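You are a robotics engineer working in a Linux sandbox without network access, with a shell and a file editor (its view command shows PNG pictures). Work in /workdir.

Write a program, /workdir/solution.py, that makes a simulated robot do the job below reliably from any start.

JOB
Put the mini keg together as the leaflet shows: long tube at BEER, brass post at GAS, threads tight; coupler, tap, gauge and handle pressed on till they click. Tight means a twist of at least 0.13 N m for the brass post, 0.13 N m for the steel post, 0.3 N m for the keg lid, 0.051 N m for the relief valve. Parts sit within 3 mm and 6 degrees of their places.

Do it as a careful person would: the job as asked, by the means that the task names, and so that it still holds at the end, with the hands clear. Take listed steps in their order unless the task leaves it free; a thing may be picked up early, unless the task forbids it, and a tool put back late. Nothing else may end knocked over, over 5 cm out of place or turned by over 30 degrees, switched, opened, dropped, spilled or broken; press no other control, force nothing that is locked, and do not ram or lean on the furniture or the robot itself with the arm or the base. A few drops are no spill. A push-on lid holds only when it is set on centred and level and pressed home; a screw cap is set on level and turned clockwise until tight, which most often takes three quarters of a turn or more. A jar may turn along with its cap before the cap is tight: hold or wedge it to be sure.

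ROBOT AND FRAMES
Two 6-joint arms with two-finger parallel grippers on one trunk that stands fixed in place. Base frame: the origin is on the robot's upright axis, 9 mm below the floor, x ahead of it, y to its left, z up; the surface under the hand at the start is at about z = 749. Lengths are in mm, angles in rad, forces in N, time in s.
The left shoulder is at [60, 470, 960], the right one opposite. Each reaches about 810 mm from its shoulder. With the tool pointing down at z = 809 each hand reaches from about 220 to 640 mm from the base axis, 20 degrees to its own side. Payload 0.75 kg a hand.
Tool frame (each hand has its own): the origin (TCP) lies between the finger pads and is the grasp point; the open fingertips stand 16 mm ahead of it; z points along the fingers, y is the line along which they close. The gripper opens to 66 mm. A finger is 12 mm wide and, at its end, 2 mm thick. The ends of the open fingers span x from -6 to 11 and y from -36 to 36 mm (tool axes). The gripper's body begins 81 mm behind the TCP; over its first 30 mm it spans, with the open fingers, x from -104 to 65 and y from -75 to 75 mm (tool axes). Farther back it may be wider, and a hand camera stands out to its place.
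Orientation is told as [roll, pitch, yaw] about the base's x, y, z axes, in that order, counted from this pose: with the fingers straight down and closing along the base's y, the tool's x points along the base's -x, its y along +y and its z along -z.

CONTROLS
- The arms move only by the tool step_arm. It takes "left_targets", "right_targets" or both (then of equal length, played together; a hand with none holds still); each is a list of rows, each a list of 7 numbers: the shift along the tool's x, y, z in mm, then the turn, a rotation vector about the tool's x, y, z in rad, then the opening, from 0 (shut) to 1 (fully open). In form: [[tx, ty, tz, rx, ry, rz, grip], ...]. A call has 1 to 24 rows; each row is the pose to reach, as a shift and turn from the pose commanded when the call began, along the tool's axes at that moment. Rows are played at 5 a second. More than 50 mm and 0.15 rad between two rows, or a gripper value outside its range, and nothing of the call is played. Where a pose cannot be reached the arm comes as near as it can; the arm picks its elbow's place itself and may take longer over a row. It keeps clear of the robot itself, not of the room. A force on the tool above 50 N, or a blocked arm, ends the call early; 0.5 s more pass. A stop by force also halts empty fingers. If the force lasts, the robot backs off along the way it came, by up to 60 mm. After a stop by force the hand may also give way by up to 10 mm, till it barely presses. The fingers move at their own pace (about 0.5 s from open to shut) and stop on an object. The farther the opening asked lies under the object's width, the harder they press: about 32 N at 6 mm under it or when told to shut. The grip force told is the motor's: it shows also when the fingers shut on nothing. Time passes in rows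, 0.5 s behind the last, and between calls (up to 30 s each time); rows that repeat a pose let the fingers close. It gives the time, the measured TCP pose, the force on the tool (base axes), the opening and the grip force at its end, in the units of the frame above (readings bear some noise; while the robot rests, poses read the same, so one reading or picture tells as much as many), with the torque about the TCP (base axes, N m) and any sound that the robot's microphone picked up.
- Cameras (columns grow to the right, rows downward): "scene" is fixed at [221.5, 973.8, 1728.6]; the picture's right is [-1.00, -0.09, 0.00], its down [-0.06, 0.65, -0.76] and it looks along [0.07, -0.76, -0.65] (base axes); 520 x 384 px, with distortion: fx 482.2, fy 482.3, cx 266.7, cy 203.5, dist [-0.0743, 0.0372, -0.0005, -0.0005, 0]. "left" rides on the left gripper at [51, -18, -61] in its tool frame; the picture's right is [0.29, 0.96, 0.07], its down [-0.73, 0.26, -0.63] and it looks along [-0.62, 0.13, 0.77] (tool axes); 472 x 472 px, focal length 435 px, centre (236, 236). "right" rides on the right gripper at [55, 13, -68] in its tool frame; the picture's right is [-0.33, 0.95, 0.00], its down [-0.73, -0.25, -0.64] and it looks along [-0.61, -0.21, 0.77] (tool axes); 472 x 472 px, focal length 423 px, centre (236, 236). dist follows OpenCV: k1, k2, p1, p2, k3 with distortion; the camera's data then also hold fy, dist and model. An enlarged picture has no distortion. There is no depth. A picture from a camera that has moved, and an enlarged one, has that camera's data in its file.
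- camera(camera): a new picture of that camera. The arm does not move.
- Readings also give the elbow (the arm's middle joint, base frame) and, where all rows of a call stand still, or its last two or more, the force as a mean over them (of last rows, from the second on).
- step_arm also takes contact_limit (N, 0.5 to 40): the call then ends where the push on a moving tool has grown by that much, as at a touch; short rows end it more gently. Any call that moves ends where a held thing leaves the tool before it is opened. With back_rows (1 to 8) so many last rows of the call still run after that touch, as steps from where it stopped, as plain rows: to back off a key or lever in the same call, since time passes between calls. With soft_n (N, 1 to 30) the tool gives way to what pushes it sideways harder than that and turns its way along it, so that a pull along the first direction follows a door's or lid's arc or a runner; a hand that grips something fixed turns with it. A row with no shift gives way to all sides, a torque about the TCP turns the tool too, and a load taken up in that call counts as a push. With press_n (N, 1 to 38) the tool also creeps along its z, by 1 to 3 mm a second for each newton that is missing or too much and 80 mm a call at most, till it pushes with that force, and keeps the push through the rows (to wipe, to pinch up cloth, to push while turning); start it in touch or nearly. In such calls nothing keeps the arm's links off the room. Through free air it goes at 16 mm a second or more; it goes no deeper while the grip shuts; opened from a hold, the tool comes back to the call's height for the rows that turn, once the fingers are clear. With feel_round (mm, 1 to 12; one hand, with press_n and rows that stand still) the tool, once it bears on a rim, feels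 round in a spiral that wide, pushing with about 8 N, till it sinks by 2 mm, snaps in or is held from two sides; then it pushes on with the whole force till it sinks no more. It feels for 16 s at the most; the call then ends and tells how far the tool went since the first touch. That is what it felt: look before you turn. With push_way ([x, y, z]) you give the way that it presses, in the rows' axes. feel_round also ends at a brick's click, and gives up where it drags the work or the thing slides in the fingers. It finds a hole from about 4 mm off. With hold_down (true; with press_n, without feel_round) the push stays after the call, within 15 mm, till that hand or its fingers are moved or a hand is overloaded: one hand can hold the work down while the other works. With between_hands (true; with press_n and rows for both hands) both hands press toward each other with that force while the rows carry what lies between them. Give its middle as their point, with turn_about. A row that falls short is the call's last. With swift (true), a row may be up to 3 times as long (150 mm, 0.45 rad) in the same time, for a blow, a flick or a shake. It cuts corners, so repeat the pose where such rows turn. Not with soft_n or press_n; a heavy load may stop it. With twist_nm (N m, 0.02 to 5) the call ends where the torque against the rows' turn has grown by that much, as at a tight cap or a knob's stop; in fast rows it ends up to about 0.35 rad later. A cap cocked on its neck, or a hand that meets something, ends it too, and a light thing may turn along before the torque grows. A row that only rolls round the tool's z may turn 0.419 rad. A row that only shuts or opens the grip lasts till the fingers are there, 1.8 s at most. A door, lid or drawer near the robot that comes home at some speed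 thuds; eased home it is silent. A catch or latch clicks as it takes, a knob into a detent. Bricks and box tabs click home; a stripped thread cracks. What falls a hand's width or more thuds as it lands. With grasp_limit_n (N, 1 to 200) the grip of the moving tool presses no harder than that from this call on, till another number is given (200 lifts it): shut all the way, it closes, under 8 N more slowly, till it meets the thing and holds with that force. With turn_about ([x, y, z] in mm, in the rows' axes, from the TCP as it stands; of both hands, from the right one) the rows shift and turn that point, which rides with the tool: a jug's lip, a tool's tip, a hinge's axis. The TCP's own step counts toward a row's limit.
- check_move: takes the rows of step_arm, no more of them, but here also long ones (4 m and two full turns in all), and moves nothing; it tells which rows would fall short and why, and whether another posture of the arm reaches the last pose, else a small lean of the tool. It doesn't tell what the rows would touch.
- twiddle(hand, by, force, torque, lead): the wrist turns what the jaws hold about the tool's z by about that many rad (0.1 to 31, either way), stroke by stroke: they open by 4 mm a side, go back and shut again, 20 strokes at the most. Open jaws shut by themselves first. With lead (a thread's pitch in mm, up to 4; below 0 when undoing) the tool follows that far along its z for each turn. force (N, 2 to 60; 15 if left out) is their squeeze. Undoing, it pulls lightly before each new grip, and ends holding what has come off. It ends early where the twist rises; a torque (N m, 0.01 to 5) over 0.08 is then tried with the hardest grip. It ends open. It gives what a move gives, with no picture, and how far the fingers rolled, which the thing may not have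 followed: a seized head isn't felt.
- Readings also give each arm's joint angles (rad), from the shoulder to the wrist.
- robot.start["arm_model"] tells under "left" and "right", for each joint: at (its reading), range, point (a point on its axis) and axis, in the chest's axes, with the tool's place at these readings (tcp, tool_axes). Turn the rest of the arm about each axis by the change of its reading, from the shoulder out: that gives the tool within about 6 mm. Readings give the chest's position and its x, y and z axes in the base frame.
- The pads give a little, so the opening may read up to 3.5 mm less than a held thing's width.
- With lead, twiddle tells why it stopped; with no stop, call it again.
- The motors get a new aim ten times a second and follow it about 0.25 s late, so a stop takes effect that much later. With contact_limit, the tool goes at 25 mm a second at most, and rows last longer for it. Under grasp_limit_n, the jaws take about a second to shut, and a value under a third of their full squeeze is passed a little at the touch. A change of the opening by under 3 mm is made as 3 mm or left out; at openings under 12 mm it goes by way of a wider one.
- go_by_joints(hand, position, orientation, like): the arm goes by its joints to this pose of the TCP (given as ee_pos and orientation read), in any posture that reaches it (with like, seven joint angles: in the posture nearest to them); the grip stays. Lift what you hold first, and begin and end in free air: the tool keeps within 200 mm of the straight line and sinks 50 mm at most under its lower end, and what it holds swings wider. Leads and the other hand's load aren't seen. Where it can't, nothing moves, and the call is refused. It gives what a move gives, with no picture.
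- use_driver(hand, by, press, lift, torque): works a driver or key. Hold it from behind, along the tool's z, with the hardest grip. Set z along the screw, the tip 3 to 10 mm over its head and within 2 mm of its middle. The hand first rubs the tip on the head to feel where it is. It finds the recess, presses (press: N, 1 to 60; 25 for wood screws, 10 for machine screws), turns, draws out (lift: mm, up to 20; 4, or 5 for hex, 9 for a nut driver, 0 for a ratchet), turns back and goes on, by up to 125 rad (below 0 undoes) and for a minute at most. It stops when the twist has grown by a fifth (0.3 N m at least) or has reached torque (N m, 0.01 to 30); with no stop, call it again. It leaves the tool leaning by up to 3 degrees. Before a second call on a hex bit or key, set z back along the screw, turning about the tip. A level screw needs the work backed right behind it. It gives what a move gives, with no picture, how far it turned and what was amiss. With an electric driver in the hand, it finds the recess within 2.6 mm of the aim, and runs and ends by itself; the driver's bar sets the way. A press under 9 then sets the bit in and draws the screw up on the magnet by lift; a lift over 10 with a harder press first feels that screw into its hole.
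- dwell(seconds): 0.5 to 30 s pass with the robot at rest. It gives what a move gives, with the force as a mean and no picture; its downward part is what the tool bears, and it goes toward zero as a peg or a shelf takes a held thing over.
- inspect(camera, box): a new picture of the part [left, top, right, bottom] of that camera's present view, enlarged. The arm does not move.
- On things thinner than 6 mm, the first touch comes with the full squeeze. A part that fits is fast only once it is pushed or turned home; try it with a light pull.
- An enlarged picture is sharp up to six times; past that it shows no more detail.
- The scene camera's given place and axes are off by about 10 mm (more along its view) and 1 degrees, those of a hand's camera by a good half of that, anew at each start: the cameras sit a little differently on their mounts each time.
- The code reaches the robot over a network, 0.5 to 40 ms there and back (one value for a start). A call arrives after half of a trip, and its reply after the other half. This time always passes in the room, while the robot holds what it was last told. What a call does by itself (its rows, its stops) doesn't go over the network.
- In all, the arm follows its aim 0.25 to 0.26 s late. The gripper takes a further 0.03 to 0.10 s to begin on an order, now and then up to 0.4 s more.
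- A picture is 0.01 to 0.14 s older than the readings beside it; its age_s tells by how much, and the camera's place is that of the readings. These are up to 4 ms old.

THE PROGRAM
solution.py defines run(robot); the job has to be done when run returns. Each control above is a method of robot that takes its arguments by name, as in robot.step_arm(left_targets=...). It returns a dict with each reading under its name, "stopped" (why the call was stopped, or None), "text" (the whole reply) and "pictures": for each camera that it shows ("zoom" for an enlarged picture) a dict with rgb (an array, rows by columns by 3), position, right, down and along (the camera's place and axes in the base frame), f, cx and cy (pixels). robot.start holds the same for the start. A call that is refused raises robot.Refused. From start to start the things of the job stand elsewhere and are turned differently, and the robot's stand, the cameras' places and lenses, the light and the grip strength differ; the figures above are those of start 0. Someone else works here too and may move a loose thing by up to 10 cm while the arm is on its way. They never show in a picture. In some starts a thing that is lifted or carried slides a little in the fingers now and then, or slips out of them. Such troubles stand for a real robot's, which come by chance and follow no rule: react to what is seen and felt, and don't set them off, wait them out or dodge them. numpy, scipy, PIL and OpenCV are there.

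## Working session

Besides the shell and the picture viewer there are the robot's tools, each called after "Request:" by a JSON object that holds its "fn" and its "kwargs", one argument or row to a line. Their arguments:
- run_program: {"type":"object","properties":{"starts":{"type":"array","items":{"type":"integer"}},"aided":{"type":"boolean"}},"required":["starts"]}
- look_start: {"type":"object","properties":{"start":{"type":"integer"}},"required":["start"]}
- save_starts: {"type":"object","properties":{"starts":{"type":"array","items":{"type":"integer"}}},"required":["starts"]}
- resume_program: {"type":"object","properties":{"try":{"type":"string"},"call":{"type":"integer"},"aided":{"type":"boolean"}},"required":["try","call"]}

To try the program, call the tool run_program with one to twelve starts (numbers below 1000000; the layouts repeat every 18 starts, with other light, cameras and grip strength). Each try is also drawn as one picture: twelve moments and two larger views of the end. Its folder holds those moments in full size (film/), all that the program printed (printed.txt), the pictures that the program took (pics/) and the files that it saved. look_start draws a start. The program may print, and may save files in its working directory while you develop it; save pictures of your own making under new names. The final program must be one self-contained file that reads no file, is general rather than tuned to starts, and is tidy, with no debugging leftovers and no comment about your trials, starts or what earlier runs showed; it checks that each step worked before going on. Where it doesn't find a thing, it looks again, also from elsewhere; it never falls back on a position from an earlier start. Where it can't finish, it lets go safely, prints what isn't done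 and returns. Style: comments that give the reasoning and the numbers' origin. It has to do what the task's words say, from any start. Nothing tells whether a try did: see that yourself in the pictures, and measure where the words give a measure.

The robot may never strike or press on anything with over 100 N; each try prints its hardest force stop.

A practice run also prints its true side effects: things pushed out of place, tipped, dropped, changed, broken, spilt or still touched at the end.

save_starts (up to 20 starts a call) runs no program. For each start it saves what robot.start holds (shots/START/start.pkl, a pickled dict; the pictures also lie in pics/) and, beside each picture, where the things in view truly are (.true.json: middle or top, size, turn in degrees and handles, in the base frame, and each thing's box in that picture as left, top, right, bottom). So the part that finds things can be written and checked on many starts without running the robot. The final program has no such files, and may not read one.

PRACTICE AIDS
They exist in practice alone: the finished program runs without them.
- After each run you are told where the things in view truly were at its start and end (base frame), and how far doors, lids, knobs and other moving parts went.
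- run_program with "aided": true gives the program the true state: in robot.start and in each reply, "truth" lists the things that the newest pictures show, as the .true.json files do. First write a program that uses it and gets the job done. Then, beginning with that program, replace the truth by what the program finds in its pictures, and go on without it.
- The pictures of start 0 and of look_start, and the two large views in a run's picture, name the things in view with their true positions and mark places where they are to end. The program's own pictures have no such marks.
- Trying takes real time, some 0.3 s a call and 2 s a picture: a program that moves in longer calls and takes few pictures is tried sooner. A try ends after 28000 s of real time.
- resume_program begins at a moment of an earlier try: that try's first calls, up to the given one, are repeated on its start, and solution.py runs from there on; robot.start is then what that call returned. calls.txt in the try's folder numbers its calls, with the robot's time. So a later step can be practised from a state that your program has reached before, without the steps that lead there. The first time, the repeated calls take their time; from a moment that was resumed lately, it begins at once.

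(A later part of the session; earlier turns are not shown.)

```bash
cd /workdir; cat src/80_job.py src/45_arm.py
```

```text
# ---------------------------------------------------------------------------
# The job.
# ---------------------------------------------------------------------------
TRIES = 8  # for each step


def disengage(room):
    """Get the hands off whatever they were at. A part that is still in the fingers stays there."""
    for arm in room.arms:
        if arm.held:
            arm.grip(arm.opening)
            if arm.width < 0.8:
                room.forget(arm.held)
                arm.held.in_hand = arm.held = None
        if arm.engaged and not arm.held:
            let_go(arm)
        elif arm.engaged or arm.held and arm.held.seat.entry * room.scale + room.keg.place[2] > arm.held.place[2]:
            arm.engaged = False
            arm.line(shifted(arm.tool, EZ * LIFT), 8)


def make_room(room, part):
    """Clear away the nearest neighbour of a part that no grasp gets at. The keg keeps off it from now on."""
    part.cramped = True
    near = [other for other in room.loose if other is not part and on_table(room, other) and other.distance(part.centre) < 150]
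    for other in sorted(near, key=lambda other: other.distance(part.centre)):
        with contextlib.suppress(Unreachable):
            return set_aside(room, other, lambda spots: norm(spots - part.centre) - 160)


def persist(room, step, *arguments):
    """Do a step; after trouble, tidy up, look again and try anew."""
    trouble = None
    for attempt in range(TRIES):
        try:
            if trouble:
                disengage(room)
                if room.parts:
                    find_keg(room)
                for arm in room.arms:
                    if arm.held and (isinstance(trouble, Lost) or attempt % 3 == 0):
                        set_aside(room, arm.held)
                if isinstance(trouble, Unreachable) and room.at_work:
                    make_room(room, room.at_work)
            return step(room, *arguments)
        except (Trouble, ValueError) as error:
            log("TROUBLE", error, __import__("traceback").format_exc() if not isinstance(error, Trouble) else "")
            trouble = error
    raise trouble


def find_parts(room):
    room.parts = room.parts or [Part(seat, room.scale) for seat in SEATS]
    for _ in range(3):  # a part that is still missing then may be hidden behind the keg, and is searched for in its turn
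        survey(room)
        if len(room.holders) == 2 and all(part in room.things for part in room.parts):
            break


def fit_up_to(room, last):
    """Fit a part, and before it any earlier one that has come off again."""
    for part in room.parts[:room.parts.index(last) + 1]:
        if not part.done:
            for arm in room.arms:
                if arm.held not in (None, part):
                    set_aside(room, arm.held)
            room.at_work = part
            over_seat = norm((part.place - room.seat_pose(part.seat, 0)[:3, 3])[:2]) < 12
            if over_seat and part in room.loose and part.in_hand is None and not part.perched:
                room.forget(part)
            if part not in room.things:  # one that slipped from the fingers may have dropped onto its seat
                room.things.append(part)
                room.fitted.append(part)
                part.T = room.seat_pose(part.seat, part.seat.loose)
                with contextlib.suppress(Trouble):
                    check_seat(room, part)
            if part.in_hand is None:
                place_keg(room)
            if part not in room.fitted:
                set_on(room, part)
            fasten(room, part)
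            part.done = True


def withdraw(room):
    """Leave the hands empty and clear of the work."""
    with contextlib.suppress(Trouble):
        disengage(room)
    for arm in room.arms:
        with contextlib.suppress(Trouble):
            if arm.held:
                set_aside(room, arm.held)
    for arm in room.arms:
        with contextlib.suppress(Trouble):
            park(arm)


def run(robot):
    room = Room()
    for side in ("left", "right"):
        Arm(robot, side, room)
    try:
        persist(room, calibrate)
        persist(room, find_parts)
        for part in room.parts:
            persist(room, fit_up_to, part)
        print("The keg is put together.")
    except (Trouble, ValueError) as trouble:
        done = [part.seat for part in room.parts if part.done]
        print(f"Gave up: {trouble}. Not done: {', '.join(seat.name for seat in SEATS if seat not in done)}.")
    withdraw(room)
# ---------------------------------------------------------------------------
# Driving one arm.
# ---------------------------------------------------------------------------
STIFFNESS = np.array([70, 300, 300, 12, 45, 10])  # N m a radian, from the torques read against the joints' lags
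# How far the readings trail the commands, fitted to free moves: each joint's sag for a metre of lever that elbow, wrist
# and tool have about it, and its friction, which grows by a share of that sag.
SAG = np.array([(0, 0, 0), (25, 23, 17), (0, 11, 10), (0, 0, 41), (0, 0, 20), (0, 0, 0)]) * 1e-3
FRICTION, LOAD_FRICTION = np.array([2.6, 8.2, 6.5, 2.3, 3.2, 2.7]) * 1e-3, np.array([0, 0.5, 0.15, 0.1, 0.5, 0])
SCATTER = np.array([1.3, 4, 4, 4, 4, 4]) * 1e-3  # of the joints, after like moves


def camera_pose(data):
    u, _, v = np.linalg.svd(np.array([data["right"], data["down"], data["along"]], float).T)
    return pose(u @ v, data["position"])


def legs(postures):
    """The stretches between postures. A straight wrist can't tell its two rolls apart, so it passes that alone."""
    points = [postures[0]]
    for start, end in zip(postures, postures[1:]):
        if start[4] * end[4] < 0:
            straight = start + (end - start) * start[4] / (start[4] - end[4])
            points += [straight + np.eye(6)[4] * np.sign(joints[4]) * STRAIGHT_WRIST for joints in (start, end)]
        points.append(end)
    return list(zip(points, points[1:]))


class Arm:
    """One arm with its gripper and camera.

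    The robot reads and commands poses of an ideal arm (self.ideal); the calibrated
    chain (self.chain) tells where the tool truly is. Joint readings link the two.
    """

    def __init__(self, robot, side, room):
        self.robot, self.side, self.room = robot, side, room
        self.sign = 1 if side == "left" else -1
        self.signs = np.array([-self.sign, 1, 1, -self.sign, 1, -self.sign])  # the left arm counts its rolls the other way
        self.shoulder = np.array([60.0, 470.0 * self.sign, 960.0])
        self.ideal = self.chain = Chain(self.shoulder)
        self.held = None
        self.engaged = False  # whether the fingers are round or on something
        self.balked = False  # whether its last journey was cut short
        self.way = np.zeros(6)  # the direction in which each joint was last driven
        self.lead = np.zeros(6)
        self.read(robot.start)
        self.command = self.joints - self.lag(self.joints, self.way)
        self.opening = self.width
        self.lens = robot.camera(camera=side)["pictures"][side]
        self.mount = self.given_mount = inv(self.tool) @ camera_pose(self.lens)
        room.arms.append(self)

    def read(self, reply):
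        side = self.side
        T = pose(Rotation.from_euler("xyz", reply[side + "_orientation"]).as_matrix() @ DOWN, reply[side + "_ee_pos"])
        coarse = np.delete(reply[side + "_joint angles"], 2) * self.signs  # the pose is read more finely than these
        self.joints = self.ideal.nearest(T, coarse) if abs(coarse[4]) > 0.05 else coarse
        self.force, self.twist = np.array(reply[side + "_contact_force"]), -T[:3, 2] @ reply[side + "_torque"]
        self.width, self.reply = reply[side + "_grip_width"], reply
        if self.held:
            self.held.T = self.tool @ self.held.in_hand
        if self.room.at_work and "snap" in str(reply.get("heard")):
            self.room.at_work.clicked = True

    @property
    def eye(self):
        return apply(self.tool, self.mount[:3, 3])

    @property
    def tool(self):
        return self.chain.tool(self.joints)

    def lag(self, joints, way):
        """Reading less command, for joints that were driven that way."""
        elbow, wrist, T = self.ideal.links(joints + 1e-3 * np.eye(7, 6))
        heights = np.c_[elbow[:, 2], wrist[:, 2], T[:, 2, 3]]
        sag = ((heights[6] - heights[:6]) * SAG).sum(1)
        return sag - way * (FRICTION + LOAD_FRICTION * np.abs(sag))

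    def call(self, control, **arguments):
        try:
            self.read(control(**arguments))
        except self.robot.Refused as refusal:
            raise Trouble(f"the {self.side} arm was refused a move: {refusal}") from None
        return self.reply

    def step(self, poses, **options):
        """One call of step_arm through poses of the ideal arm."""
        back = inv(self.ideal.tool(self.command))
        rows = [[*(back @ T)[:3, 3], *rotvec(back @ T), min(self.opening / WIDEST, 1.0)] for T in poses]
        return self.call(self.robot.step_arm, **{self.side + "_targets": np.array(rows).tolist()}, **options)

    def follow(self, path, rest=0, **options):
        """Drive through the postures, leading each joint by its friction. Gives why it stopped early, or None."""
        commands, last = [self.command], self.joints
        for joints in path:
            moving = np.abs(joints - last) > 5e-4
            self.way = np.where(moving, np.sign(joints - last), self.way)
            last = np.where(moving, joints, last)
            goal = np.where(last != self.joints, last - self.lag(last, self.way), self.command)
            # A row may span 50 mm and 0.15 rad; the joints are also kept slow.
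            size = difference(self.ideal.tool(goal), self.ideal.tool(commands[-1]))
            count = int(max(norm(size[:3]) / 46, norm(size[3:]) / 0.14, np.abs(goal - commands[-1]).max() / 0.2)) + 1
            commands += list(np.linspace(commands[-1], goal, count + 1)[1:])
        commands = commands[1:] + commands[-1:] * rest
        start = self.joints
        for first in range(0, len(commands), 24):
            batch = np.array(commands[first:first + 24])
            stopped = self.step(self.ideal.tool(batch), **options)["stopped"]
            self.command = batch[-1]
            if stopped or np.abs(self.joints - self.command).max() > 0.15:
                self.forget_command()
                return stopped or "the arm did not follow"
        # Rows count from the robot's last command, which is never told: keep its estimate in step.
        self.command = self.command + 0.5 * (last != start) * (self.joints - last)
        return None

    def forget_command(self):
        """After a stop the robot commands the pose that it measures."""
        self.way, self.command = np.zeros(6), self.joints

    def drive(self, path, rest=0):
        stopped = self.follow(path, rest)
        if stopped:
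            raise Trouble(f"the {self.side} arm was stopped: {stopped}")

    def line(self, T, step=12.0, rest=0):
        """Go straight toward the pose T, as far as the joints allow."""
        path = self.chain.line(self.joints, T, step)
        smooth = np.abs(np.diff(path, axis=0, prepend=[self.joints])).max(1) < 1.0
        self.drive(path[np.minimum.accumulate(smooth & (leeway(path) > -0.1))], rest)

    def hop(self, command):
        """Go to a near command by the joints. That ends within 0.3 mm of the same place each time; rows scatter by 1 mm."""
        T = self.ideal.tool(command)
        self.call(self.robot.go_by_joints, hand=self.side, position=T[:3, 3].tolist(),
                  orientation=Rotation.from_matrix(T[:3, :3] @ DOWN).as_euler("xyz").tolist(),
                  like=np.insert(command * self.signs, 2, 0).tolist())
        self.command = command
        if self.reply["stopped"]:
            self.forget_command()
            raise Trouble(f"the {self.side} arm was stopped: {self.reply['stopped']}")

    def reach(self, T, near=None):
        """The posture for a pose that is like the present posture, or like the one given."""
        near = self.joints if near is None else near
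        joints = self.chain.nearest(T, near)
        if leeway(joints) < -0.06 or np.abs(joints - near)[:5].max() > 1.5:
            raise Trouble(f"the {self.side} arm does not reach the work")
        return joints

    def aim(self, T, point, onward, tolerance, tries=5):
        """Come to the pose T so that a point of the tool is exact, ready to glide on in the direction onward.

        Every joint takes a run-up from the side it will come from, so its friction
        lags it alike each time, and the miss of one try corrects the next.
        """
        goal = self.reach(T)
        behind = self.chain.nearest(shifted(T, -3 * onward), goal)
        self.way = np.where(goal >= behind, 1, -1)
        self.lead = self.lag(goal, self.way)
        run_up = behind - self.way * 0.007 + self.lead - self.lag(goal, -self.way)
        for attempt in range(tries):
            self.hop(run_up - self.lead)
            self.hop(goal - self.lead)
            miss = apply(self.tool, point) - apply(T, point)
            log("   aim", miss)
            if norm(miss - 0.6 * (miss @ onward) * onward) < tolerance:
                break
            if norm(miss) > 15:
                raise Trouble(f"something is in the {self.side} arm's way")
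            self.lead = self.lead + np.clip(self.joints - goal, -0.02, 0.02) * (0.6 if attempt else 1.0)

    def glide(self, T):
        """Go on to a near pose with the lead that the last aim found."""
        self.hop(self.reach(T) - self.lead)

    def haul(self, T):
        """Go to a near pose in any direction."""
        goal = self.reach(T)
        self.reverse(np.where(np.abs(goal - self.joints) > SCATTER, np.sign(goal - self.joints), self.way))
        self.hop(goal - self.lead)

    def reverse(self, way):
        """Change the lead for joints that are now to be driven another way."""
        self.lead = self.lead + self.lag(self.joints, way) - self.lag(self.joints, self.way)
        self.way = way

    def levers(self, joints, point):
        """Each joint's torque (N m) for a newton that a point of the tool presses down with."""
        heights = carried(np.r_[point, 0][None], self.chain.tool(joints + 1e-3 * np.eye(7, 6)))[:, 0, 2]
        return heights[6] - heights[:6]

    def bear(self, T, point, force):
        """Press straight down with a point of the tool, keeping the pose T but for its height.

        The joints are springs, so each is commanded on by its share of the load. A command that just lies
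        deeper would load them unevenly, and tilt the tool and shove the keg.
        """
        goal = self.reach(shifted(T, EZ * (apply(self.tool, point) - apply(T, point))))
        levers = self.levers(goal, point)
        self.reverse(np.where(np.abs(levers) > 0.03, np.sign(levers), self.way))
        give = (self.joints - goal) * [0, 0, 0, 1, 1, 0]
        self.lead = self.lead + 0.5 * (give - np.clip(give, -0.008, 0.008))
        self.hop(goal - self.lead + force * levers / STIFFNESS)

    def relax(self):
        """Command the place where the arm is, so that it neither creeps on nor springs when it lets go."""
        self.way = np.zeros(6)
        self.lead = self.lag(self.joints, self.way)
        with contextlib.suppress(Trouble):  # a stop relaxes it just as well
            self.hop(self.joints - self.lead)

    def roll(self, angle, step, **options):
        """Turn the last joint alone. Gives why it stopped early, or None."""
        count = int(abs(angle) / step) + 1
        commands = np.linspace(self.command, self.command + np.eye(6)[5] * angle, count + 1)[np.r_[1:count + 1, count]]
        for first in range(0, len(commands), 24):
            batch = commands[first:first + 24]
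            if self.step(self.ideal.tool(batch), **options)["stopped"]:
                self.forget_command()
                break
            self.command = batch[-1]
        return self.reply["stopped"]

    def grip(self, opening, **options):
        self.opening = opening
        return self.step([self.ideal.tool(self.command)] * 2, **options)

    def balls(self, joints, opening=None, load=None):
        """Balls that cover gripper, load and arm in the postures."""
        elbow, wrist, T = self.chain.links(np.atleast_2d(joints))
        local = GRIPPER + GRIPPER_SPREAD * np.reshape(max(self.width, self.opening) if opening is None else opening, (-1, 1, 1))
        if load is not None:
            local = np.vstack([local[0], load])
        links = np.stack([elbow + (end - elbow) * share for end in (wrist, self.shoulder) for share in np.arange(0, 1, 0.17)], 1)
        return np.concatenate([carried(local, T), np.concatenate([links, np.full(links.shape[:2] + (1,), 40)], -1)], 1)

    def clearance(self, joints, ignore=(), opening=None, load=None, enough=60.0):
        """For each posture, how far the arm is from the room and from the other arm."""
        balls = self.balls(joints, opening, load)
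        gaps = self.room.clearance(balls, ignore, enough)
        for other in self.room.arms:
            if other is not self and other not in ignore:
                theirs = other.balls(other.joints)[0]
                near = balls[:, :, 1] * other.sign > (theirs[:, 1] * other.sign).min() - 110 - enough
                apart = np.full(near.shape, np.inf)
                apart[near] = (cdist(balls[near][:, :3], theirs[:, :3]) - theirs[:, 3]).min(1) - balls[near][:, 3]
                gaps = np.minimum(gaps, apart.min(1) - 30)  # the robot refuses to bring its arms much nearer than that
        return gaps

    def sweep(self, start, end, pace=1.0):
        """Postures evenly spaced in the joints, a row apart."""
        tools = self.chain.tool(np.linspace(start, end, 9))
        shift = norm(np.diff(tools[:, :3, 3], axis=0)).max() * 8
        turn = np.linalg.norm(np.diff(tools[:, :3, :3], axis=0), axis=(1, 2)).max() * 8 / np.sqrt(2)
        return np.linspace(start, end, int(max(shift / 40, turn / 0.13, np.abs(end - start).max() / 0.18) / pace) + 2)[1:]

    def route(self, goal, margin):
        """The legs of a free way to a posture: straight in the joints if it can be, else by way of postures higher up."""
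        load = carried(self.held.balls, self.held.in_hand) if self.held else None
        ends = np.array([self.joints, goal])
        end_places, end_gaps = self.chain.tool(ends)[:, :3, 3], self.clearance(ends, load=load)

        def free(start, end):
            path = self.sweep(start, end)
            path = np.linspace(start, end, 2 * len(path) + 1)
            if outreach(path).min() < min(0.2, outreach(ends).min() - 0.01):
                return False
            # Near an end that is itself close to something, the margin grows with the distance from that end.
            away = norm(self.chain.tool(path)[:, None, :3, 3] - end_places)
            return np.all(self.clearance(path, load=load) >= np.minimum((end_gaps - 2 + 0.2 * away).min(1), margin))

        chance = self.room.chance
        for attempt in np.roll(np.arange(300), -60 * self.balked):
            vias = ends + chance.normal(0, 0.004 * attempt ** 0.8, (2, 6)) * [1, 1, 1, 2, 2, 2]
            vias[:, 1] -= chance.uniform(0.5, 1) * min(0.07 + 0.03 * attempt, 0.8) / (1 + 3 * (attempt % 3 == 0))  # this lifts the hand
            way = legs([ends[0], *vias, goal] if attempt else ends)
            sound = leeway(vias).min() > 0 and np.abs(vias[:, 4]).min() > STRAIGHT_WRIST
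            if (sound or not attempt) and all(free(*leg) for leg in way):
                return way
        raise NoWay(f"the {self.side} arm has no free way")

    def travel(self, goal, rest=2):
        try:
            way, pace = self.route(goal, 35), 1.0
        except NoWay:  # a narrow way is gone slowly, so that the arm cuts no corners
            way, pace = self.route(goal, 20), 0.35
        path, self.balked = [], True
        for start, end in way:
            if start[4] * end[4] < 0:
                self.drive(path)
                self.hop(self.command + end - start)
                path = []
            else:
                path += list(self.sweep(start, end, pace))
        self.drive(path, rest)
        self.balked = False

    def faces(self, point):
        """Whether a point lies in the camera's view, or just beside it, and not deep behind a finger."""
        view = Picture(self.lens, self.tool @ self.mount)
        cover_fingers(view, [self])
        around = np.clip(view.project(point + 10 * np.vstack([np.eye(3), -np.eye(3)])), 4, view.size - 5)
        return np.all(np.abs(view.project(point) - view.centre) < 1.2 * view.centre) and view.shows(around).any()

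    def look(self, point=None, span=0.0):
        """A picture, enlarged so as to show span mm round the point."""
        camera = self.tool @ self.mount
        full = self.lens["rgb"].shape[0]
        corner, size = np.zeros(2), full
        if point is not None:
            local = apply(inv(camera), point)
            depth = max(local[2], 20.0)
            size = int(np.clip(span * self.lens["f"] / depth, full / 6, full))
            middle = local[:2] / depth * self.lens["f"] + [self.lens["cx"], self.lens["cy"]]
            corner = np.clip(middle - size / 2, 0, full - size)
        corner = corner.astype(int)
        reply = self.robot.inspect(camera=self.side, box=np.r_[corner, corner + size].tolist())
        picture = Picture(reply["pictures"]["zoom"], camera)
        cover_fingers(picture, self.room.arms)
        return picture


def cover_fingers(picture, arms, holder=None):
    """Mark the fingers as unseen. Of the holder's, only one that stands in front of what it holds."""
    picture.free[:], picture.cache = 1, {}
    for arm in arms:
        for side, finger in zip((1, -1), fingers(arm.width)):
            corners = apply(arm.tool, np.vstack([finger[:4], finger[:4] + 1.4 * (finger[4:] - finger[:4])]))
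            behind = arm is holder and side * apply(inv(arm.tool), picture.eye)[1] < arm.width / 2
            if not behind and apply(inv(picture.camera), corners)[:, 2].min() > 1:
                picture.cover(corners)
```

```bash
cd /workdir; cat src/65_handling.py; ls runs/052_start80; ls runs/052_start80/film; sed -n 660,705p runs/052_start80/calls.txt | cut -c1-200
```

```text
# ---------------------------------------------------------------------------
# Picking up, carrying and putting down.
# ---------------------------------------------------------------------------
def approach(arm, tool, joints, opening, back=BACK_OFF):
    """Come to the back-off pose of a grasp."""
    park(other_arm(arm))
    arm.opening = opening
    arm.travel(arm.chain.nearest(tool @ at(0, 0, -back), joints))


def close_in(arm, tool, tolerance=0.8):
    """Go in along the fingers, making sure of the aim before they pass the part."""
    arm.engaged = True
    arm.aim(tool @ at(0, 0, -18), PINCH, tool[:3, 2], tolerance)
    for _ in range(3):  # a stretched arm takes a while to settle
        arm.glide(tool)
        miss = apply(arm.tool, PINCH) - apply(tool, PINCH)
        log("   in", miss)
        if miss @ tool[:3, 2] > -0.8:
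            break
    if norm(miss) > 6:
        raise Trouble(f"something is in the {arm.side} fingers' way")
    arm.relax()


def squeeze(arm, width, name, force=200):
    """Shut the fingers on something of that width."""
    before = arm.tool
    arm.grip(0, grasp_limit_n=force)
    log("squeeze", name, arm.width, width, difference(arm.tool, before)[:3])
    if not max(width - 5, 0.8) < arm.width < width + 3.5:
        raise Trouble(f"the fingers missed the {name}")


def let_go(arm, back=BACK_OFF):
    """Open the fingers and draw them back."""
    width, part = arm.width, arm.held
    arm.relax()
    plays = [12] if arm.opening < width - 2 else []
    if part:
        part.in_hand = arm.held = None
        # A quick release flicks a light part, so the fingers ease off first. But the seal must be free before it can tip.
        plays = [20] if part.name == "seal" else [-2, 2.5, 12]
    for play in plays:
        if width + play > arm.opening:
            arm.grip(min(width + play, WIDEST))
    arm.engaged = False
    arm.line(arm.tool @ at(0, 0, -back), 8, 1)


def pick_up(room, part, move):
    arm = move.arm
    approach(arm, part.T @ move.grasp, move.postures[0], move.opening)
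    # It may have been moved meanwhile.
    picture = arm.look(apply(part.T @ move.grasp, PINCH), 100)
    fit = locate([picture], part.shape, part.T, 5, spread([1, 1, 0.3], [0.01, 0.01, 0.03]), room.solids(part.centre, [part]))
    log("relook", fit.score, fit.count, difference(fit.T, part.T))
    if fit.score < 0.28 or norm(apply(fit.T, part.middle) - part.centre) > 4:
        raise Trouble(f"the {part.name} is no longer where it was")
    part.T = fit.T
    close_in(arm, part.T @ move.grasp)
    squeeze(arm, move.width, part.name, 10 if part.name == "seal" else 200)
    part.in_hand, arm.held = inv(arm.tool) @ part.T, part
    part.in_hand[1, 3] -= apply(part.in_hand @ move.grasp, PINCH)[1]  # the fingers centre it
    arm.line(shifted(arm.tool, EZ * LIFT), 8)
    arm.engaged = False


def lower(arm, tool, point, beyond):
    """Glide down to a pose, keeping a point of the tool on its line, and on by up to beyond till something holds it up."""
    goal, correction, wanted, forces = apply(tool, point), np.zeros(3), np.inf, [arm.force[2]]
    for count in range(30):
        miss = apply(arm.tool, point) - goal
        # Sticking joints alone can hold the arm back by several mm, but they don't read as an upward force.
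        behind, push = miss[2] - wanted, arm.force[2] - np.median(forces)
        if miss[2] < 0.5 - beyond or behind > (0.5 if push > 4.5 else 3 if push > 2 else 5 if miss[2] < 1.5 else 10):
            break
        forces.append(arm.force[2])
        if count and norm(miss[:2]) > 0.5:
            correction = np.clip(correction - 0.7 * miss * [1, 1, 0], -2, 2)
        wanted = min(wanted, miss[2]) - np.clip(min(miss[2], wanted), 2, 2 if behind > 2.5 else 5 if count < 5 else 20)
        arm.haul(shifted(tool, correction + EZ * wanted))
        log("   lower", apply(arm.tool, point) - goal, wanted, arm.force)
    return apply(arm.tool, point)[2] - goal[2]


def fit_in_hand(room, arm, pictures):
    """Measure how the part sits in the fingers, where it may have slid or swung about the pinch."""
    part, pinch = arm.held, apply(arm.tool, PINCH)
    others = room.solids(part.place, [part])
    for picture in pictures:
        cover_fingers(picture, room.arms, arm)
    best = Fit(part.T)
    soft = part.name == "seal"  # it also droops from the pinched place, by up to 0.2 rad
    prior = spread([2, 0.7, 2], 0.1 if soft else [0.03, 0.06, 0.03], arm.tool[:3, :3])
    for reach, swung in [(3, 0)] + [(3 if soft else 10, swung) for swung in (0, 0.2, -0.2, 0.4, -0.4, 0.6, -0.6, 0.8, -0.8)]:
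        for droop in (0, 0.08, -0.08, 0.16, -0.16, 0.24, -0.24) if soft else [0]:
            T = turned_about(part.T, rot(arm.tool[:3, :2] @ [droop, swung]), pinch)
            pivot = lever(pinch - T[:3, 3])
            fit = locate(pictures, part.shape, T, reach, pivot.T @ prior @ pivot, others)
            fit.score *= ramp(colour_match(pictures, part, fit.T, others), -0.1, 0.5)
            if fit.score > best.score + 0.03:
                best = fit
        if best.score > (0.4 if soft else 0.5):
            break
    log("  in hand", best.score, best.count, colour_match(pictures, part, best.T, others), difference(best.T, part.T), apply(inv(room.keg.T), best.T[:3, 3]) / room.scale)
    if best.score < 0.2:
        raise Lost(f"the {part.name} is not seen in the fingers")
    part.T, part.in_hand = best.T, inv(arm.tool) @ best.T


def keg_views(room, watcher, point, span):
    """Two close pictures of a point on the keg, both set right by the keg itself.

    The first is the watcher's. So is the second, from another side, if the other hand's camera is turned away.
    """
    keg = room.keg

    def wide_and_near(arm):
        return arm.look((point + keg.place) / 2, 230), arm.look(point, span)

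    pairs, second = [wide_and_near(watcher)], other_arm(watcher)
    if not second.faces(point):
        with contextlib.suppress(Trouble):
            watch(watcher, point, 0.4, [keg, room.at_work], (watcher.eye - point) * [1, 1, 0])
            second = watcher
        log("  second view")
    pairs.append(wide_and_near(second))
    wide, near = zip(*pairs)
    if not (refit_keg(room, wide) or refit_keg(room, wide[:1])):
        raise Trouble("the keg is no longer where it was")
    for pair in pairs:
        # What is left of a camera's error shifts keg and part alike, so the keg tells it.
        own = fit_outline(pair, keg.shape, keg.T, spread(0.5, 0.002), room.solids(keg.place, [keg]), (5, 3, 2, 1.3, 1))
        for picture in pair if own.score > 0.5 else ():
            picture.camera = keg.T @ inv(own.T) @ picture.camera
    return near


def put_down(room, part, move):
    arm = move.arm
    arm.travel(arm.chain.nearest(shifted(move.target, EZ * 30) @ inv(part.in_hand), move.postures[1]))
    pictures = [arm.look(part.centre, part.length + 50)]
    if abs(move.target[2, 2]) > 0.9:  # to be stood up it has to be upright, which one camera tells poorly
        with contextlib.suppress(Trouble):
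            watch(other_arm(arm), part.centre, 0.5, [part], pictures[0].eye - part.centre)
            pictures.append(other_arm(arm).look(part.centre, part.length + 50))
    with contextlib.suppress(Lost):  # then it is put down by feel
        fit_in_hand(room, arm, pictures)
    tool = workable(arm, move.target, 10)
    arm.engaged = True
    arm.aim(shifted(tool, EZ * 8), PINCH, -EZ, 2.0)
    lower(arm, tool, PINCH, 3)
    let_go(arm)


def workable(arm, target, rise):
    """The tool pose that brings the held part to the target, if the hand still fits there."""
    tool = target @ inv(arm.held.in_hand)
    joints = np.array([arm.reach(shifted(tool, EZ * height)) for height in (0, rise)])
    if arm.clearance(joints, [other_arm(arm)], opening_for(arm.width - 2)).min() < -1:
        raise Trouble(f"the {arm.held.name} has slid too far in the fingers")
    return tool


def bring(room, part, goals, rise, deliver):
    """Get the part into a hand that can take it to one of the goals, and deliver it there."""
    for _ in range(6):
        if part.in_hand is None and not (part in room.things and (part.perched or examine(room, part))):
            find_keg(room)
            survey(room)
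            if not (part in room.things and examine(room, part)):
                raise Trouble(f"the {part.name} is not found")
        part.perched = False
        move = Move(room, part, goals(), rise)
        if part.in_hand is None:
            with part.trying(move.arm, part.T @ move.grasp):
                pick_up(room, part, move)
        with part.trying(move.arm, move.target @ move.grasp):
            (deliver if move.final else put_down)(room, part, move)
        if move.final:
            return
    raise Trouble(f"the {part.name} gets no nearer to its place")


def set_aside(room, part, keep_off=None):
    bring(room, part, lambda: table_poses(part, free_spots(room, part, 6, keep_off)), LIFT, put_down)


def drag(room, thing, pinches, target):
    """Slide and turn an upright thing toward the target, as far as one grasp allows."""
    way = difference(target, thing.T)
    count = int(max(norm(way[:3]) / 15, abs(way[5]) / 0.2)) + 1
    stations = [nudged(thing.T, way * share) for share in np.arange(1, count + 1) / count]
    grasps, widths = map(np.array, zip(*pinches))
    options, heavy = [], thing is room.keg
    riders = room.fitted if heavy else []
    for arm in room.arms:
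        costs, postures = reach_costs(arm, thing.T @ grasps, opening_for(widths), 0, [] if heavy else [thing], 30)
        costs += 2 + 2 * grasps[:, 2, 2]  # from above, a turn is the wrist's alone
        for index in np.flatnonzero(np.isfinite(costs)):
            path = np.vstack([postures[index], arm.chain.solutions(stations @ grasps[index])[:, int(postures[index, 4] < 0)]])
            fine = (leeway(path[1:]) > 0.1) & (np.abs(path[1:, 4]) > 0.4) & (np.abs(np.diff(path, axis=0)).max(1) < 0.6)
            steps = np.minimum.accumulate(fine).sum()
            # Pulled across the line of the pads, the keg swings about that line and tips instead of sliding.
            across = norm(np.cross(arm.chain.tool(path[:steps + 1])[:, :3, 1], unit(way[:3]))).max() * heavy
            options.append((costs[index] + 6 * (1 - steps / count) + 12 * across ** 4, steps, arm, index, path))
    for _, steps, arm, index, path in sorted(options, key=lambda option: option[0]):
        if steps and arm.clearance(path[:steps + 1], [thing, *riders, other_arm(arm)], opening_for(widths[index])).min() > 2:
            break
    else:
        raise Trouble(f"no grasp moves the {thing.name}")
    log("drag", thing.name, arm.side, way, steps, count, "tilt", np.arccos(-grasps[index][2, 2]))
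    approach(arm, thing.T @ grasps[index], path[0], opening_for(widths[index]), 30)
    if not refit_keg(room, [arm.look()], 3):
        raise Trouble("the keg is no longer where it was")
    close_in(arm, thing.T @ grasps[index])
    squeeze(arm, widths[index], thing.name, 200 if heavy else 12)
    start, lean, rise = arm.tool, np.zeros(2), 0.0
    for station in stations[:steps]:
        # The keg is heavier than the payload, so it stays on the table. A pull upward eases it along,
        # and the wrist leans against its tipping.
        tool = station @ inv(thing.T) @ start
        arm.haul(nudged(tool, heavy * np.r_[0, 0, rise + 8, -lean, 0]))
        log("   haul", difference(arm.tool, tool), arm.force)
        miss = difference(arm.tool, tool)
        lean, rise = np.clip(lean + miss[3:5], -0.08, 0.08), np.clip(miss[2], 0, 5)
        if miss[2] > 10:  # it is tipping all the same: set it back on its foot
            arm.haul(shifted(arm.tool, -miss[2] * (EZ + unit(way[:3]) * KEG_HEIGHT / KEG_RADIUS)))
            break
    arm.relax()
    moved = arm.tool @ inv(start) @ thing.T
    let_go(arm, 30)
    return pose(rz(heading(moved[:3, 0])), np.r_[moved[:2, 3], thing.place[2]])
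calls.pkl
calls.txt
ck_cal.pkl
ck_found.pkl
ck_keg.pkl
ck_p0.pkl
ck_p1.pkl
ck_p2.pkl
ck_p3.pkl
film
film.png
log.txt
pics
printed.txt
solution.py
00_0s.png
01_34s.png
02_91s.png
03_133s.png
04_196s.png
05_278s.png
06_441s.png
07_589s.png
08_724s.png
09_821s.png
10_1013s.png
11_1141s.png
660 979.4 s go_by_joints
661 980.1 s go_by_joints
662 980.9 s go_by_joints
663 981.6 s go_by_joints
664 982.4 s go_by_joints
665 983.1 s go_by_joints
666 983.9 s go_by_joints
667 985.0 s step_arm
668 986.6 s step_arm
669 989.0 s step_arm
670 992.8 s step_arm
671 992.9 s inspect
672 992.9 s inspect
673 993.0 s inspect
674 993.0 s inspect
675 998.7 s step_arm
676 1000.9 s step_arm
677 1000.9 s inspect
678 1000.9 s inspect
679 1001.0 s inspect
680 1001.0 s inspect
681 1006.2 s step_arm
682 1008.2 s step_arm
683 1008.2 s inspect
684 1012.6 s step_arm
685 1012.6 s inspect
686 1013.5 s go_by_joints
687 1014.3 s go_by_joints
688 1015.1 s go_by_joints
689 1015.9 s go_by_joints
690 1017.0 s step_arm
691 1018.8 s step_arm
692 1019.9 s step_arm
693 1023.5 s step_arm
694 1023.5 s inspect
695 1023.6 s inspect
696 1023.6 s inspect
697 1023.6 s inspect
698 1028.3 s step_arm
699 1029.5 s step_arm
700 1030.4 s step_arm
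701 1035.8 s step_arm
702 1036.8 s step_arm
703 1041.2 s step_arm
704 1041.3 s inspect
705 1045.9 s step_arm
```

```bash
cd /workdir; cat src/62_looking.py src/75_keg.py; python3 tools/pics.py 052:80 4 380 635 672 673 674 678 679 680 682 683 684 685 695 696 697 704 706
```

```text
# ---------------------------------------------------------------------------
# Finding things: where to look from, and what to make of the pictures.
# ---------------------------------------------------------------------------
def park(arm):
    """Fold the arm back over its own side of the table, where the other never comes."""
    home = np.array([-0.15 * arm.sign, -0.55, 2.0, 0, 1.3, 0])
    if norm((arm.joints - home)[:3]) > 0.1:
        arm.travel(home, rest=0)


def other_arm(arm):
    return next(other for other in arm.room.arms if other is not arm)


def arms_near(room, point):
    return sorted(room.arms, key=lambda arm: norm(arm.shoulder - point))


def free_arm(room, point):
    """The nearer arm with an empty hand, once the other is out of its way."""
    arm = next(arm for arm in arms_near(room, point) if not arm.held)
    park(other_arm(arm))
    return arm


def viewpoints(arm, point, elevation, ignore, beside, far):
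    """Postures from which the camera sees the point, best at right angles to another line of sight."""
    room, other = arm.room, other_arm(arm)
    elevations = np.unique(np.clip(elevation + np.array([-0.45, -0.2, 0, 0.25, 0.55]), 0.15, 1.5))
    choices = np.array(list(itertools.product(far + np.array([0, 80, 180, 310]), SPINS, elevations)))
    rays = direction(choices[:, 1], choices[:, 2]).T
    sight = point + rays[:, None] * np.linspace(25, choices[:, 0], 25).T[..., None]
    sight = np.concatenate([sight, np.zeros(sight.shape[:2] + (1,))], -1)
    theirs = other.balls(other.joints)[0]
    gaps = np.minimum(room.clearance(sight, [*ignore, *room.unknown, "table"], 25.0),
                      (cdist(sight[:, 1:].reshape(-1, 4)[:, :3], theirs[:, :3]) - theirs[:, 3]).reshape(len(sight), -1).min(1))
    costs = (25 - gaps) / 8 + choices[:, 0] / 300 + 2 * np.abs(choices[:, 2] - elevation)
    if beside is not None:
        costs += 4 * (rays @ unit(beside)) ** 2
    rolls = turns_about_z(SPINS[::2]) @ inv(arm.mount)
    tools = np.array([aimed(arm, eye, point, 0) @ arm.mount for eye in sight[:, -1, :3]])[:, None] @ rolls
    joints = arm.chain.solutions(tools)
    costs = costs[:, None, None] + 0.25 * norm(joints - arm.joints)
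    usable = (leeway(joints) > 0.08) & (np.abs(joints[..., 4]) > 0.4) & (outreach(joints) > 0.25)
    joints = joints[usable][np.argsort(costs[usable])]
    for first in range(0, len(joints), 100):
        clear = np.flatnonzero(arm.clearance(joints[first:first + 100], opening=WIDEST) > 40)
        if len(clear):
            yield joints[first + clear[0]]


def watch(arm, point, elevation, ignore, beside=None, far=170.0):
    arm.opening = WIDEST
    for joints in itertools.islice(viewpoints(arm, point, elevation, ignore, beside, far), 6):
        with contextlib.suppress(NoWay):
            return arm.travel(joints)
    raise Trouble(f"the {arm.side} camera has no view of the work")


def calibrate(room):
    calibration, keg = Calibration(room), room.keg
    with room.unsurveyed():
        for arm in room.arms:
            park(arm)
            if not calibration.see_fingers(arm):
                watch(arm, np.array([350, room.chance.uniform(200, 500) * arm.sign, room.table]), 1.3, [], far=400)
                if not calibration.see_fingers(arm):  # against another background
                    raise Trouble(f"the {arm.side} camera does not see its fingers")
        for arm in room.arms:
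            for x, y, elevation in ((450, 0, 1.0), (380, -150, 1.2), (380, 150, 1.2), (550, 0, 1.3), (450, 330, 1.1), (450, -330, 1.1)):
                if not calibration.sightings[arm]:
                    guess = np.array([x, y, keg.place[2]]) if calibration.first_guess is None else keg.place + [0, y / 6, 0]
                    watch(arm, guess, elevation, [keg], far=430)
                    calibration.see_keg(arm, keg)
            if not calibration.sightings[arm]:
                raise Trouble("the keg is not found")
            for joints in calibration.views(arm, keg, 12):
                with contextlib.suppress(Trouble):
                    arm.travel(joints)
                    calibration.see_keg(arm, keg)
            park(arm)
    misfit = calibration.residuals(calibration.values).std()  # about 0.8 when all is well
    log("cal", room.scale, room.table, keg.place, misfit, [len(s) for s in calibration.sightings.values()])
    if misfit > 1.8 or min(map(len, calibration.sightings.values())) < 9:
        raise Trouble("the views of the keg disagree")


def refit_keg(room, pictures, reach=8.0):
    """Follow the keg, which slides and turns a little when it is worked on. Gives whether it was seen."""
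    keg, start = room.keg, room.keg.T
    for turn in (0, -0.12, 0.12, -0.24, -0.36, -0.48):  # screwing turns it clockwise
        room.move_keg(start @ pose(rz(turn)))
        fit = locate(pictures, keg.shape, keg.T, reach, spread([reach, reach, 0.01], [1e-4, 1e-4, 0.08]), room.solids(keg.place, [keg]))
        log("  keg", fit.score, fit.count, difference(fit.T, start)[[0, 1, 5]])
        if fit.score > 0.5:
            break
    room.move_keg(pose(rz(heading(fit.T[:3, 0])), np.r_[fit.T[:2, 3], start[2, 3]]) if fit.score > 0.5 else start)
    return fit.score > 0.5


def find_keg(room):
    """Look at the keg where it was; if it is not there, search from farther and farther."""
    keg, beside = room.keg, None
    for far in (280, 400, 450, 500):
        arm = free_arm(room, keg.place)
        watch(arm, keg.place, 1.1, [keg, *room.fitted], beside, far)
        picture = arm.look(keg.place, far)
        beside = (picture.eye - keg.place) * [1, 1, 0]
        fit = spot_keg(room, picture)
        if fit.score > 0.4:
            room.move_keg(pose(rz(heading(fit.T[:3, 0])), picture.on_level(picture.project(fit.T[:3, 3]), keg.place[2])))
        if refit_keg(room, [picture]):
            return
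    raise Trouble("the keg is not found")


def close_ups(room, point, span, ignore, far):
    """Two pictures of a place, from directions as different as can be."""
    arm, pictures = free_arm(room, point), []
    for _ in range(2):
        watch(arm, point, 0.9, ignore, pictures[0].eye - point if pictures else None, far)
        pictures.append(arm.look(point, span))
    return pictures


def overlap(part, T, other, theirs):
    apart = cdist(apply(T, part.skin[::20]), apply(theirs, other.skin[::20]))
    return min(apart.min(0).mean(), apart.min(1).mean()) < 9


def allot(missing, finds):
    """Share out the places where something was seen among the missing parts, so that the fits add up best."""
    places = []
    for part, fit in sorted(finds, key=lambda find: -find[1].score):
        fits = next((fits for first, T, fits in places if overlap(part, fit.T, first, T)), {})
        if not fits:
            places.append((part, fit.T, fits))
        fits.setdefault(part.name, fit)
    gains = np.array([[fits[part.name].score - LIKELY if part.name in fits else 0 for *_, fits in places] for part in missing])
    return {missing[i]: places[j][2][missing[i].name] for i, j in zip(*linear_sum_assignment(-gains)) if gains[i, j] > 0}


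def survey(room):
    """Map the table, and find the loose parts whose places are not known."""
    pictures = []
    for arm in room.arms:
        park(arm)
    with room.unsurveyed():
        for arm in room.arms:
            for x, y in ((330, 540), (330, 320), (330, 100), (600, 100), (600, 320), (600, 540)):
                scatter = np.r_[room.chance.uniform(-40, 40, 2), 0]  # another survey sees behind other things
                watch(arm, np.array([x, y * arm.sign, room.table]) + scatter, 1.5, room.things, far=430)
                pictures.append(arm.look())
            park(arm)
        plan = TableMap(room, pictures)
        room.forget(*room.holders, room.backdrop, *(part for part in room.loose if part.in_hand is None and plan.lacks(part)))
        room.top, room.backdrop = plan.top, Thing("backdrop", [Backdrop(plan.behind)], at(0, 0, room.table))
        seen = filter(plan.find_holder, (Thing(name, sized(name, room.scale)) for name in ("rack", "board")))
        room.holders = list({holder.name: holder for holder in [*room.holders, *seen]}.values())
        room.things += [room.backdrop, *room.holders]
        # Each spot is the point under it, how far round it to search, and the picture's middle height and span.
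        spots = []
        for holder in room.holders:
            places, look = (SLOTS, (7, 45, 100)) if holder.name == "rack" else ((-66, 0, 66), (36, 20, 140))
            spots += [(apply(holder.T, EX * x * room.scale), *look) for x in places]
        spots += [(foot, 30, 15, 140) for foot in plan.spots()]
        spots += [(apply(room.keg.T, 55 * direction(angle, 0)), 40, 15, 160) for angle in SPINS[3::6]]
        missing = [part for part in room.loose if part not in room.things]
        finds, chosen = [], {}
        for foot, reach, height, span in spots:
            sure = [part for part, fit in chosen.items() if fit.score > SURE]
            if len(sure) == len(missing):
                break
            with contextlib.suppress(Trouble):
                views = close_ups(room, foot + EZ * height, span, room.loose + room.holders, 320)
                log("SPOT", foot.round(1).tolist(), reach)
                for part in {part.name: part for part in missing}.values():
                    fit = recognise(room, views, part, foot, reach)
                    if fit.score > 0.15:
                        log("   ", part.name, fit.score, np.array(fit.parts), fit.count, apply(fit.T, part.middle))
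                    if fit.score > LIKELY and not any(overlap(part, fit.T, other, other.T)
                                                      for other in room.loose + room.fitted if other not in missing):
                        finds.append((part, fit))
            chosen = allot(missing, finds)
    for part, fit in chosen.items():
        log("found", part.name, fit.score, apply(fit.T, part.middle), fit.T[2, :3])
        part.T = fit.T
        room.things.append(part)


def examine(room, part):
    """Measure a loose part's pose from near by. Gives whether it is where it was."""
    foot = np.r_[part.centre[:2], room.keg.place[2] if part.centre[2] > room.keg.place[2] else room.table]
    pictures = close_ups(room, part.centre, part.length + 70, [part], 170 + part.length / 2)
    fit = recognise(room, pictures, part, foot, 7 if part.name in RACKED and part.T[2, 2] > 0.9 else 22)
    log("examine", part.name, fit.score, np.array(getattr(fit, "parts", 0)), difference(fit.T, part.T)[:3], fit.T[2, :3])
    if fit.score > LIKELY:
        part.T = fit.T
    else:
        room.forget(part)
    return fit.score > LIKELY
# ---------------------------------------------------------------------------
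# Bringing the keg within reach. A hand that points straight down, as it must
# for screwing, gets 550 mm from its shoulder at the height of the keg's top.
# ---------------------------------------------------------------------------
UPRIGHT_REACH = 550.0


def on_table(room, thing):
    return thing in room.holders or thing in room.things and thing in room.loose and not thing.perched and (
        thing.centre[2] < room.keg.place[2] - 40)


def stand_costs(room, poses):
    """How awkward the keg is to work on in each of the poses; infinite where it can't be."""
    seats = carried(np.c_[np.outer([0, -PORT, PORT], EX) * room.scale, np.zeros(3)], poses)[..., None, :2]
    away = norm(seats - [arm.shoulder[:2] for arm in room.arms])
    near, far = away.min(-1), away.max((-1, -2))  # the nearer arm screws, but either may bring the part
    costs = ((np.maximum(near - [500, 480, 480], 0) / 50) ** 2).sum(-1) + (np.maximum(far - 590, 0) / 60) ** 2
    # Screwing makes it creep by up to 20 mm, and it must not come to lean on the robot's platform.
    costs += (np.maximum(STAND + KEG_RADIUS * room.scale + 20 - poses[..., 0, 3], 0) / 7) ** 3
    for part in room.loose:
        if part.cramped and on_table(room, part):
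            costs += (np.maximum(KEG_RADIUS * room.scale + 130 - norm(poses[..., :2, 3] - part.centre[:2]), 0) / 20) ** 2
    return np.where((near.max(-1) < UPRIGHT_REACH) & (far < 780), costs, np.inf)


def off_track(points, start, ends):
    """How far each of the points is from the straight tracks between a start and each of the ends, seen from above."""
    ways, points = (ends - start)[..., None, :2], (points - start)[:, :2]
    shares = np.clip((points * ways).sum(-1) / np.maximum((ways ** 2).sum(-1), 1e-9), 0, 1)
    return norm(points - shares[..., None] * ways)


def keg_stand(room, stuck):
    """The best pose for the keg, and the loose parts that are in its way there. The stuck ones can't be moved."""
    keg, radius = room.keg, KEG_RADIUS * room.scale
    places = np.array(list(itertools.product(np.arange(290, 500, 10), np.arange(-250, 251, 10), keg.place[2:])))
    places = places[on_grid(distance_to(~room.top), places) > radius - 5]
    poses = np.array([at(*place) for place in places])[:, None] @ turns_about_z(SPINS) @ pose(keg.T[:3, :3])
    costs = stand_costs(room, poses) + norm(places - keg.place)[:, None] / 150 + 0.5 * np.abs(wrap(SPINS))
    if any(part.name == "lid" for part in room.fitted):  # it is then held by the lid, which a turn to the left would undo
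        costs[:, wrap(SPINS) > 0.01] = np.inf
    blocking = {}
    for thing in room.things:
        if on_table(room, thing):
            corners = thing.shape[0].corners[:4] if thing in room.holders else None
            points = apply(thing.T, thing.balls[:, :3] if corners is None else np.vstack(np.linspace(corners, np.roll(corners, 1, 0), 12)))
            # A hand needs 50 mm beside the keg; what is already near its start may stay so while it moves off.
            passed = off_track(points, keg.place, places).min(1) < min(radius + 15, norm((points - keg.place)[:, :2]).min() - 1)
            blocking[thing] = passed | (cdist(places[:, :2], points[:, :2]).min(1) < radius + (50 if corners is None else 25))
            costs[blocking[thing]] += 100 if thing in stuck or thing in room.holders else 1.2
    best = np.unravel_index(costs.argmin(), costs.shape)
    log("stand", poses[best][:3, 3], wrap(SPINS[best[1]]), costs[best], stand_costs(room, keg.T), [thing.name for thing, blocks in blocking.items() if blocks[best[0]]])
    if costs[best] > 100:
        raise Trouble("there is no room for the keg within reach")
    return poses[best], [thing for thing, blocks in blocking.items() if blocks[best[0]]], costs[best]


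def place_keg(room):
    """Slide the keg to a good place, by its neck, unless it stands nearly as well."""
    keg, stuck, searched = room.keg, [], False
    for _ in range(14):
        target, in_way, cost = keg_stand(room, stuck)
        settled = room.fitted and not any(part.cramped for part in room.loose)  # then a move risks more than it gains
        if stand_costs(room, keg.T) < cost + (10 if settled else 1.0):
            return
        if any(part not in room.things for part in room.loose) and not searched:  # it might lie in the way
            survey(room)
            searched = True
            continue
        if in_way:
            try:
                set_aside(room, in_way[0], lambda spots: off_track(spots, keg.place, target[:3, 3]) - KEG_RADIUS * room.scale)
            except Unreachable:
                stuck.append(in_way[0])
            continue
        height, width = (14, 55.6) if any(part.name == "lid" for part in room.fitted) else (11, 45.4)
        pinches = [(pinch_pose(height * room.scale, *turns), width * room.scale)
                   for turns in itertools.product(SPINS, np.radians(np.arange(0, 61, 10)), (0, np.pi))]
        room.move_keg(drag(room, keg, pinches, target))
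        find_keg(room)
    raise Trouble("the keg does not come within reach")
14
```

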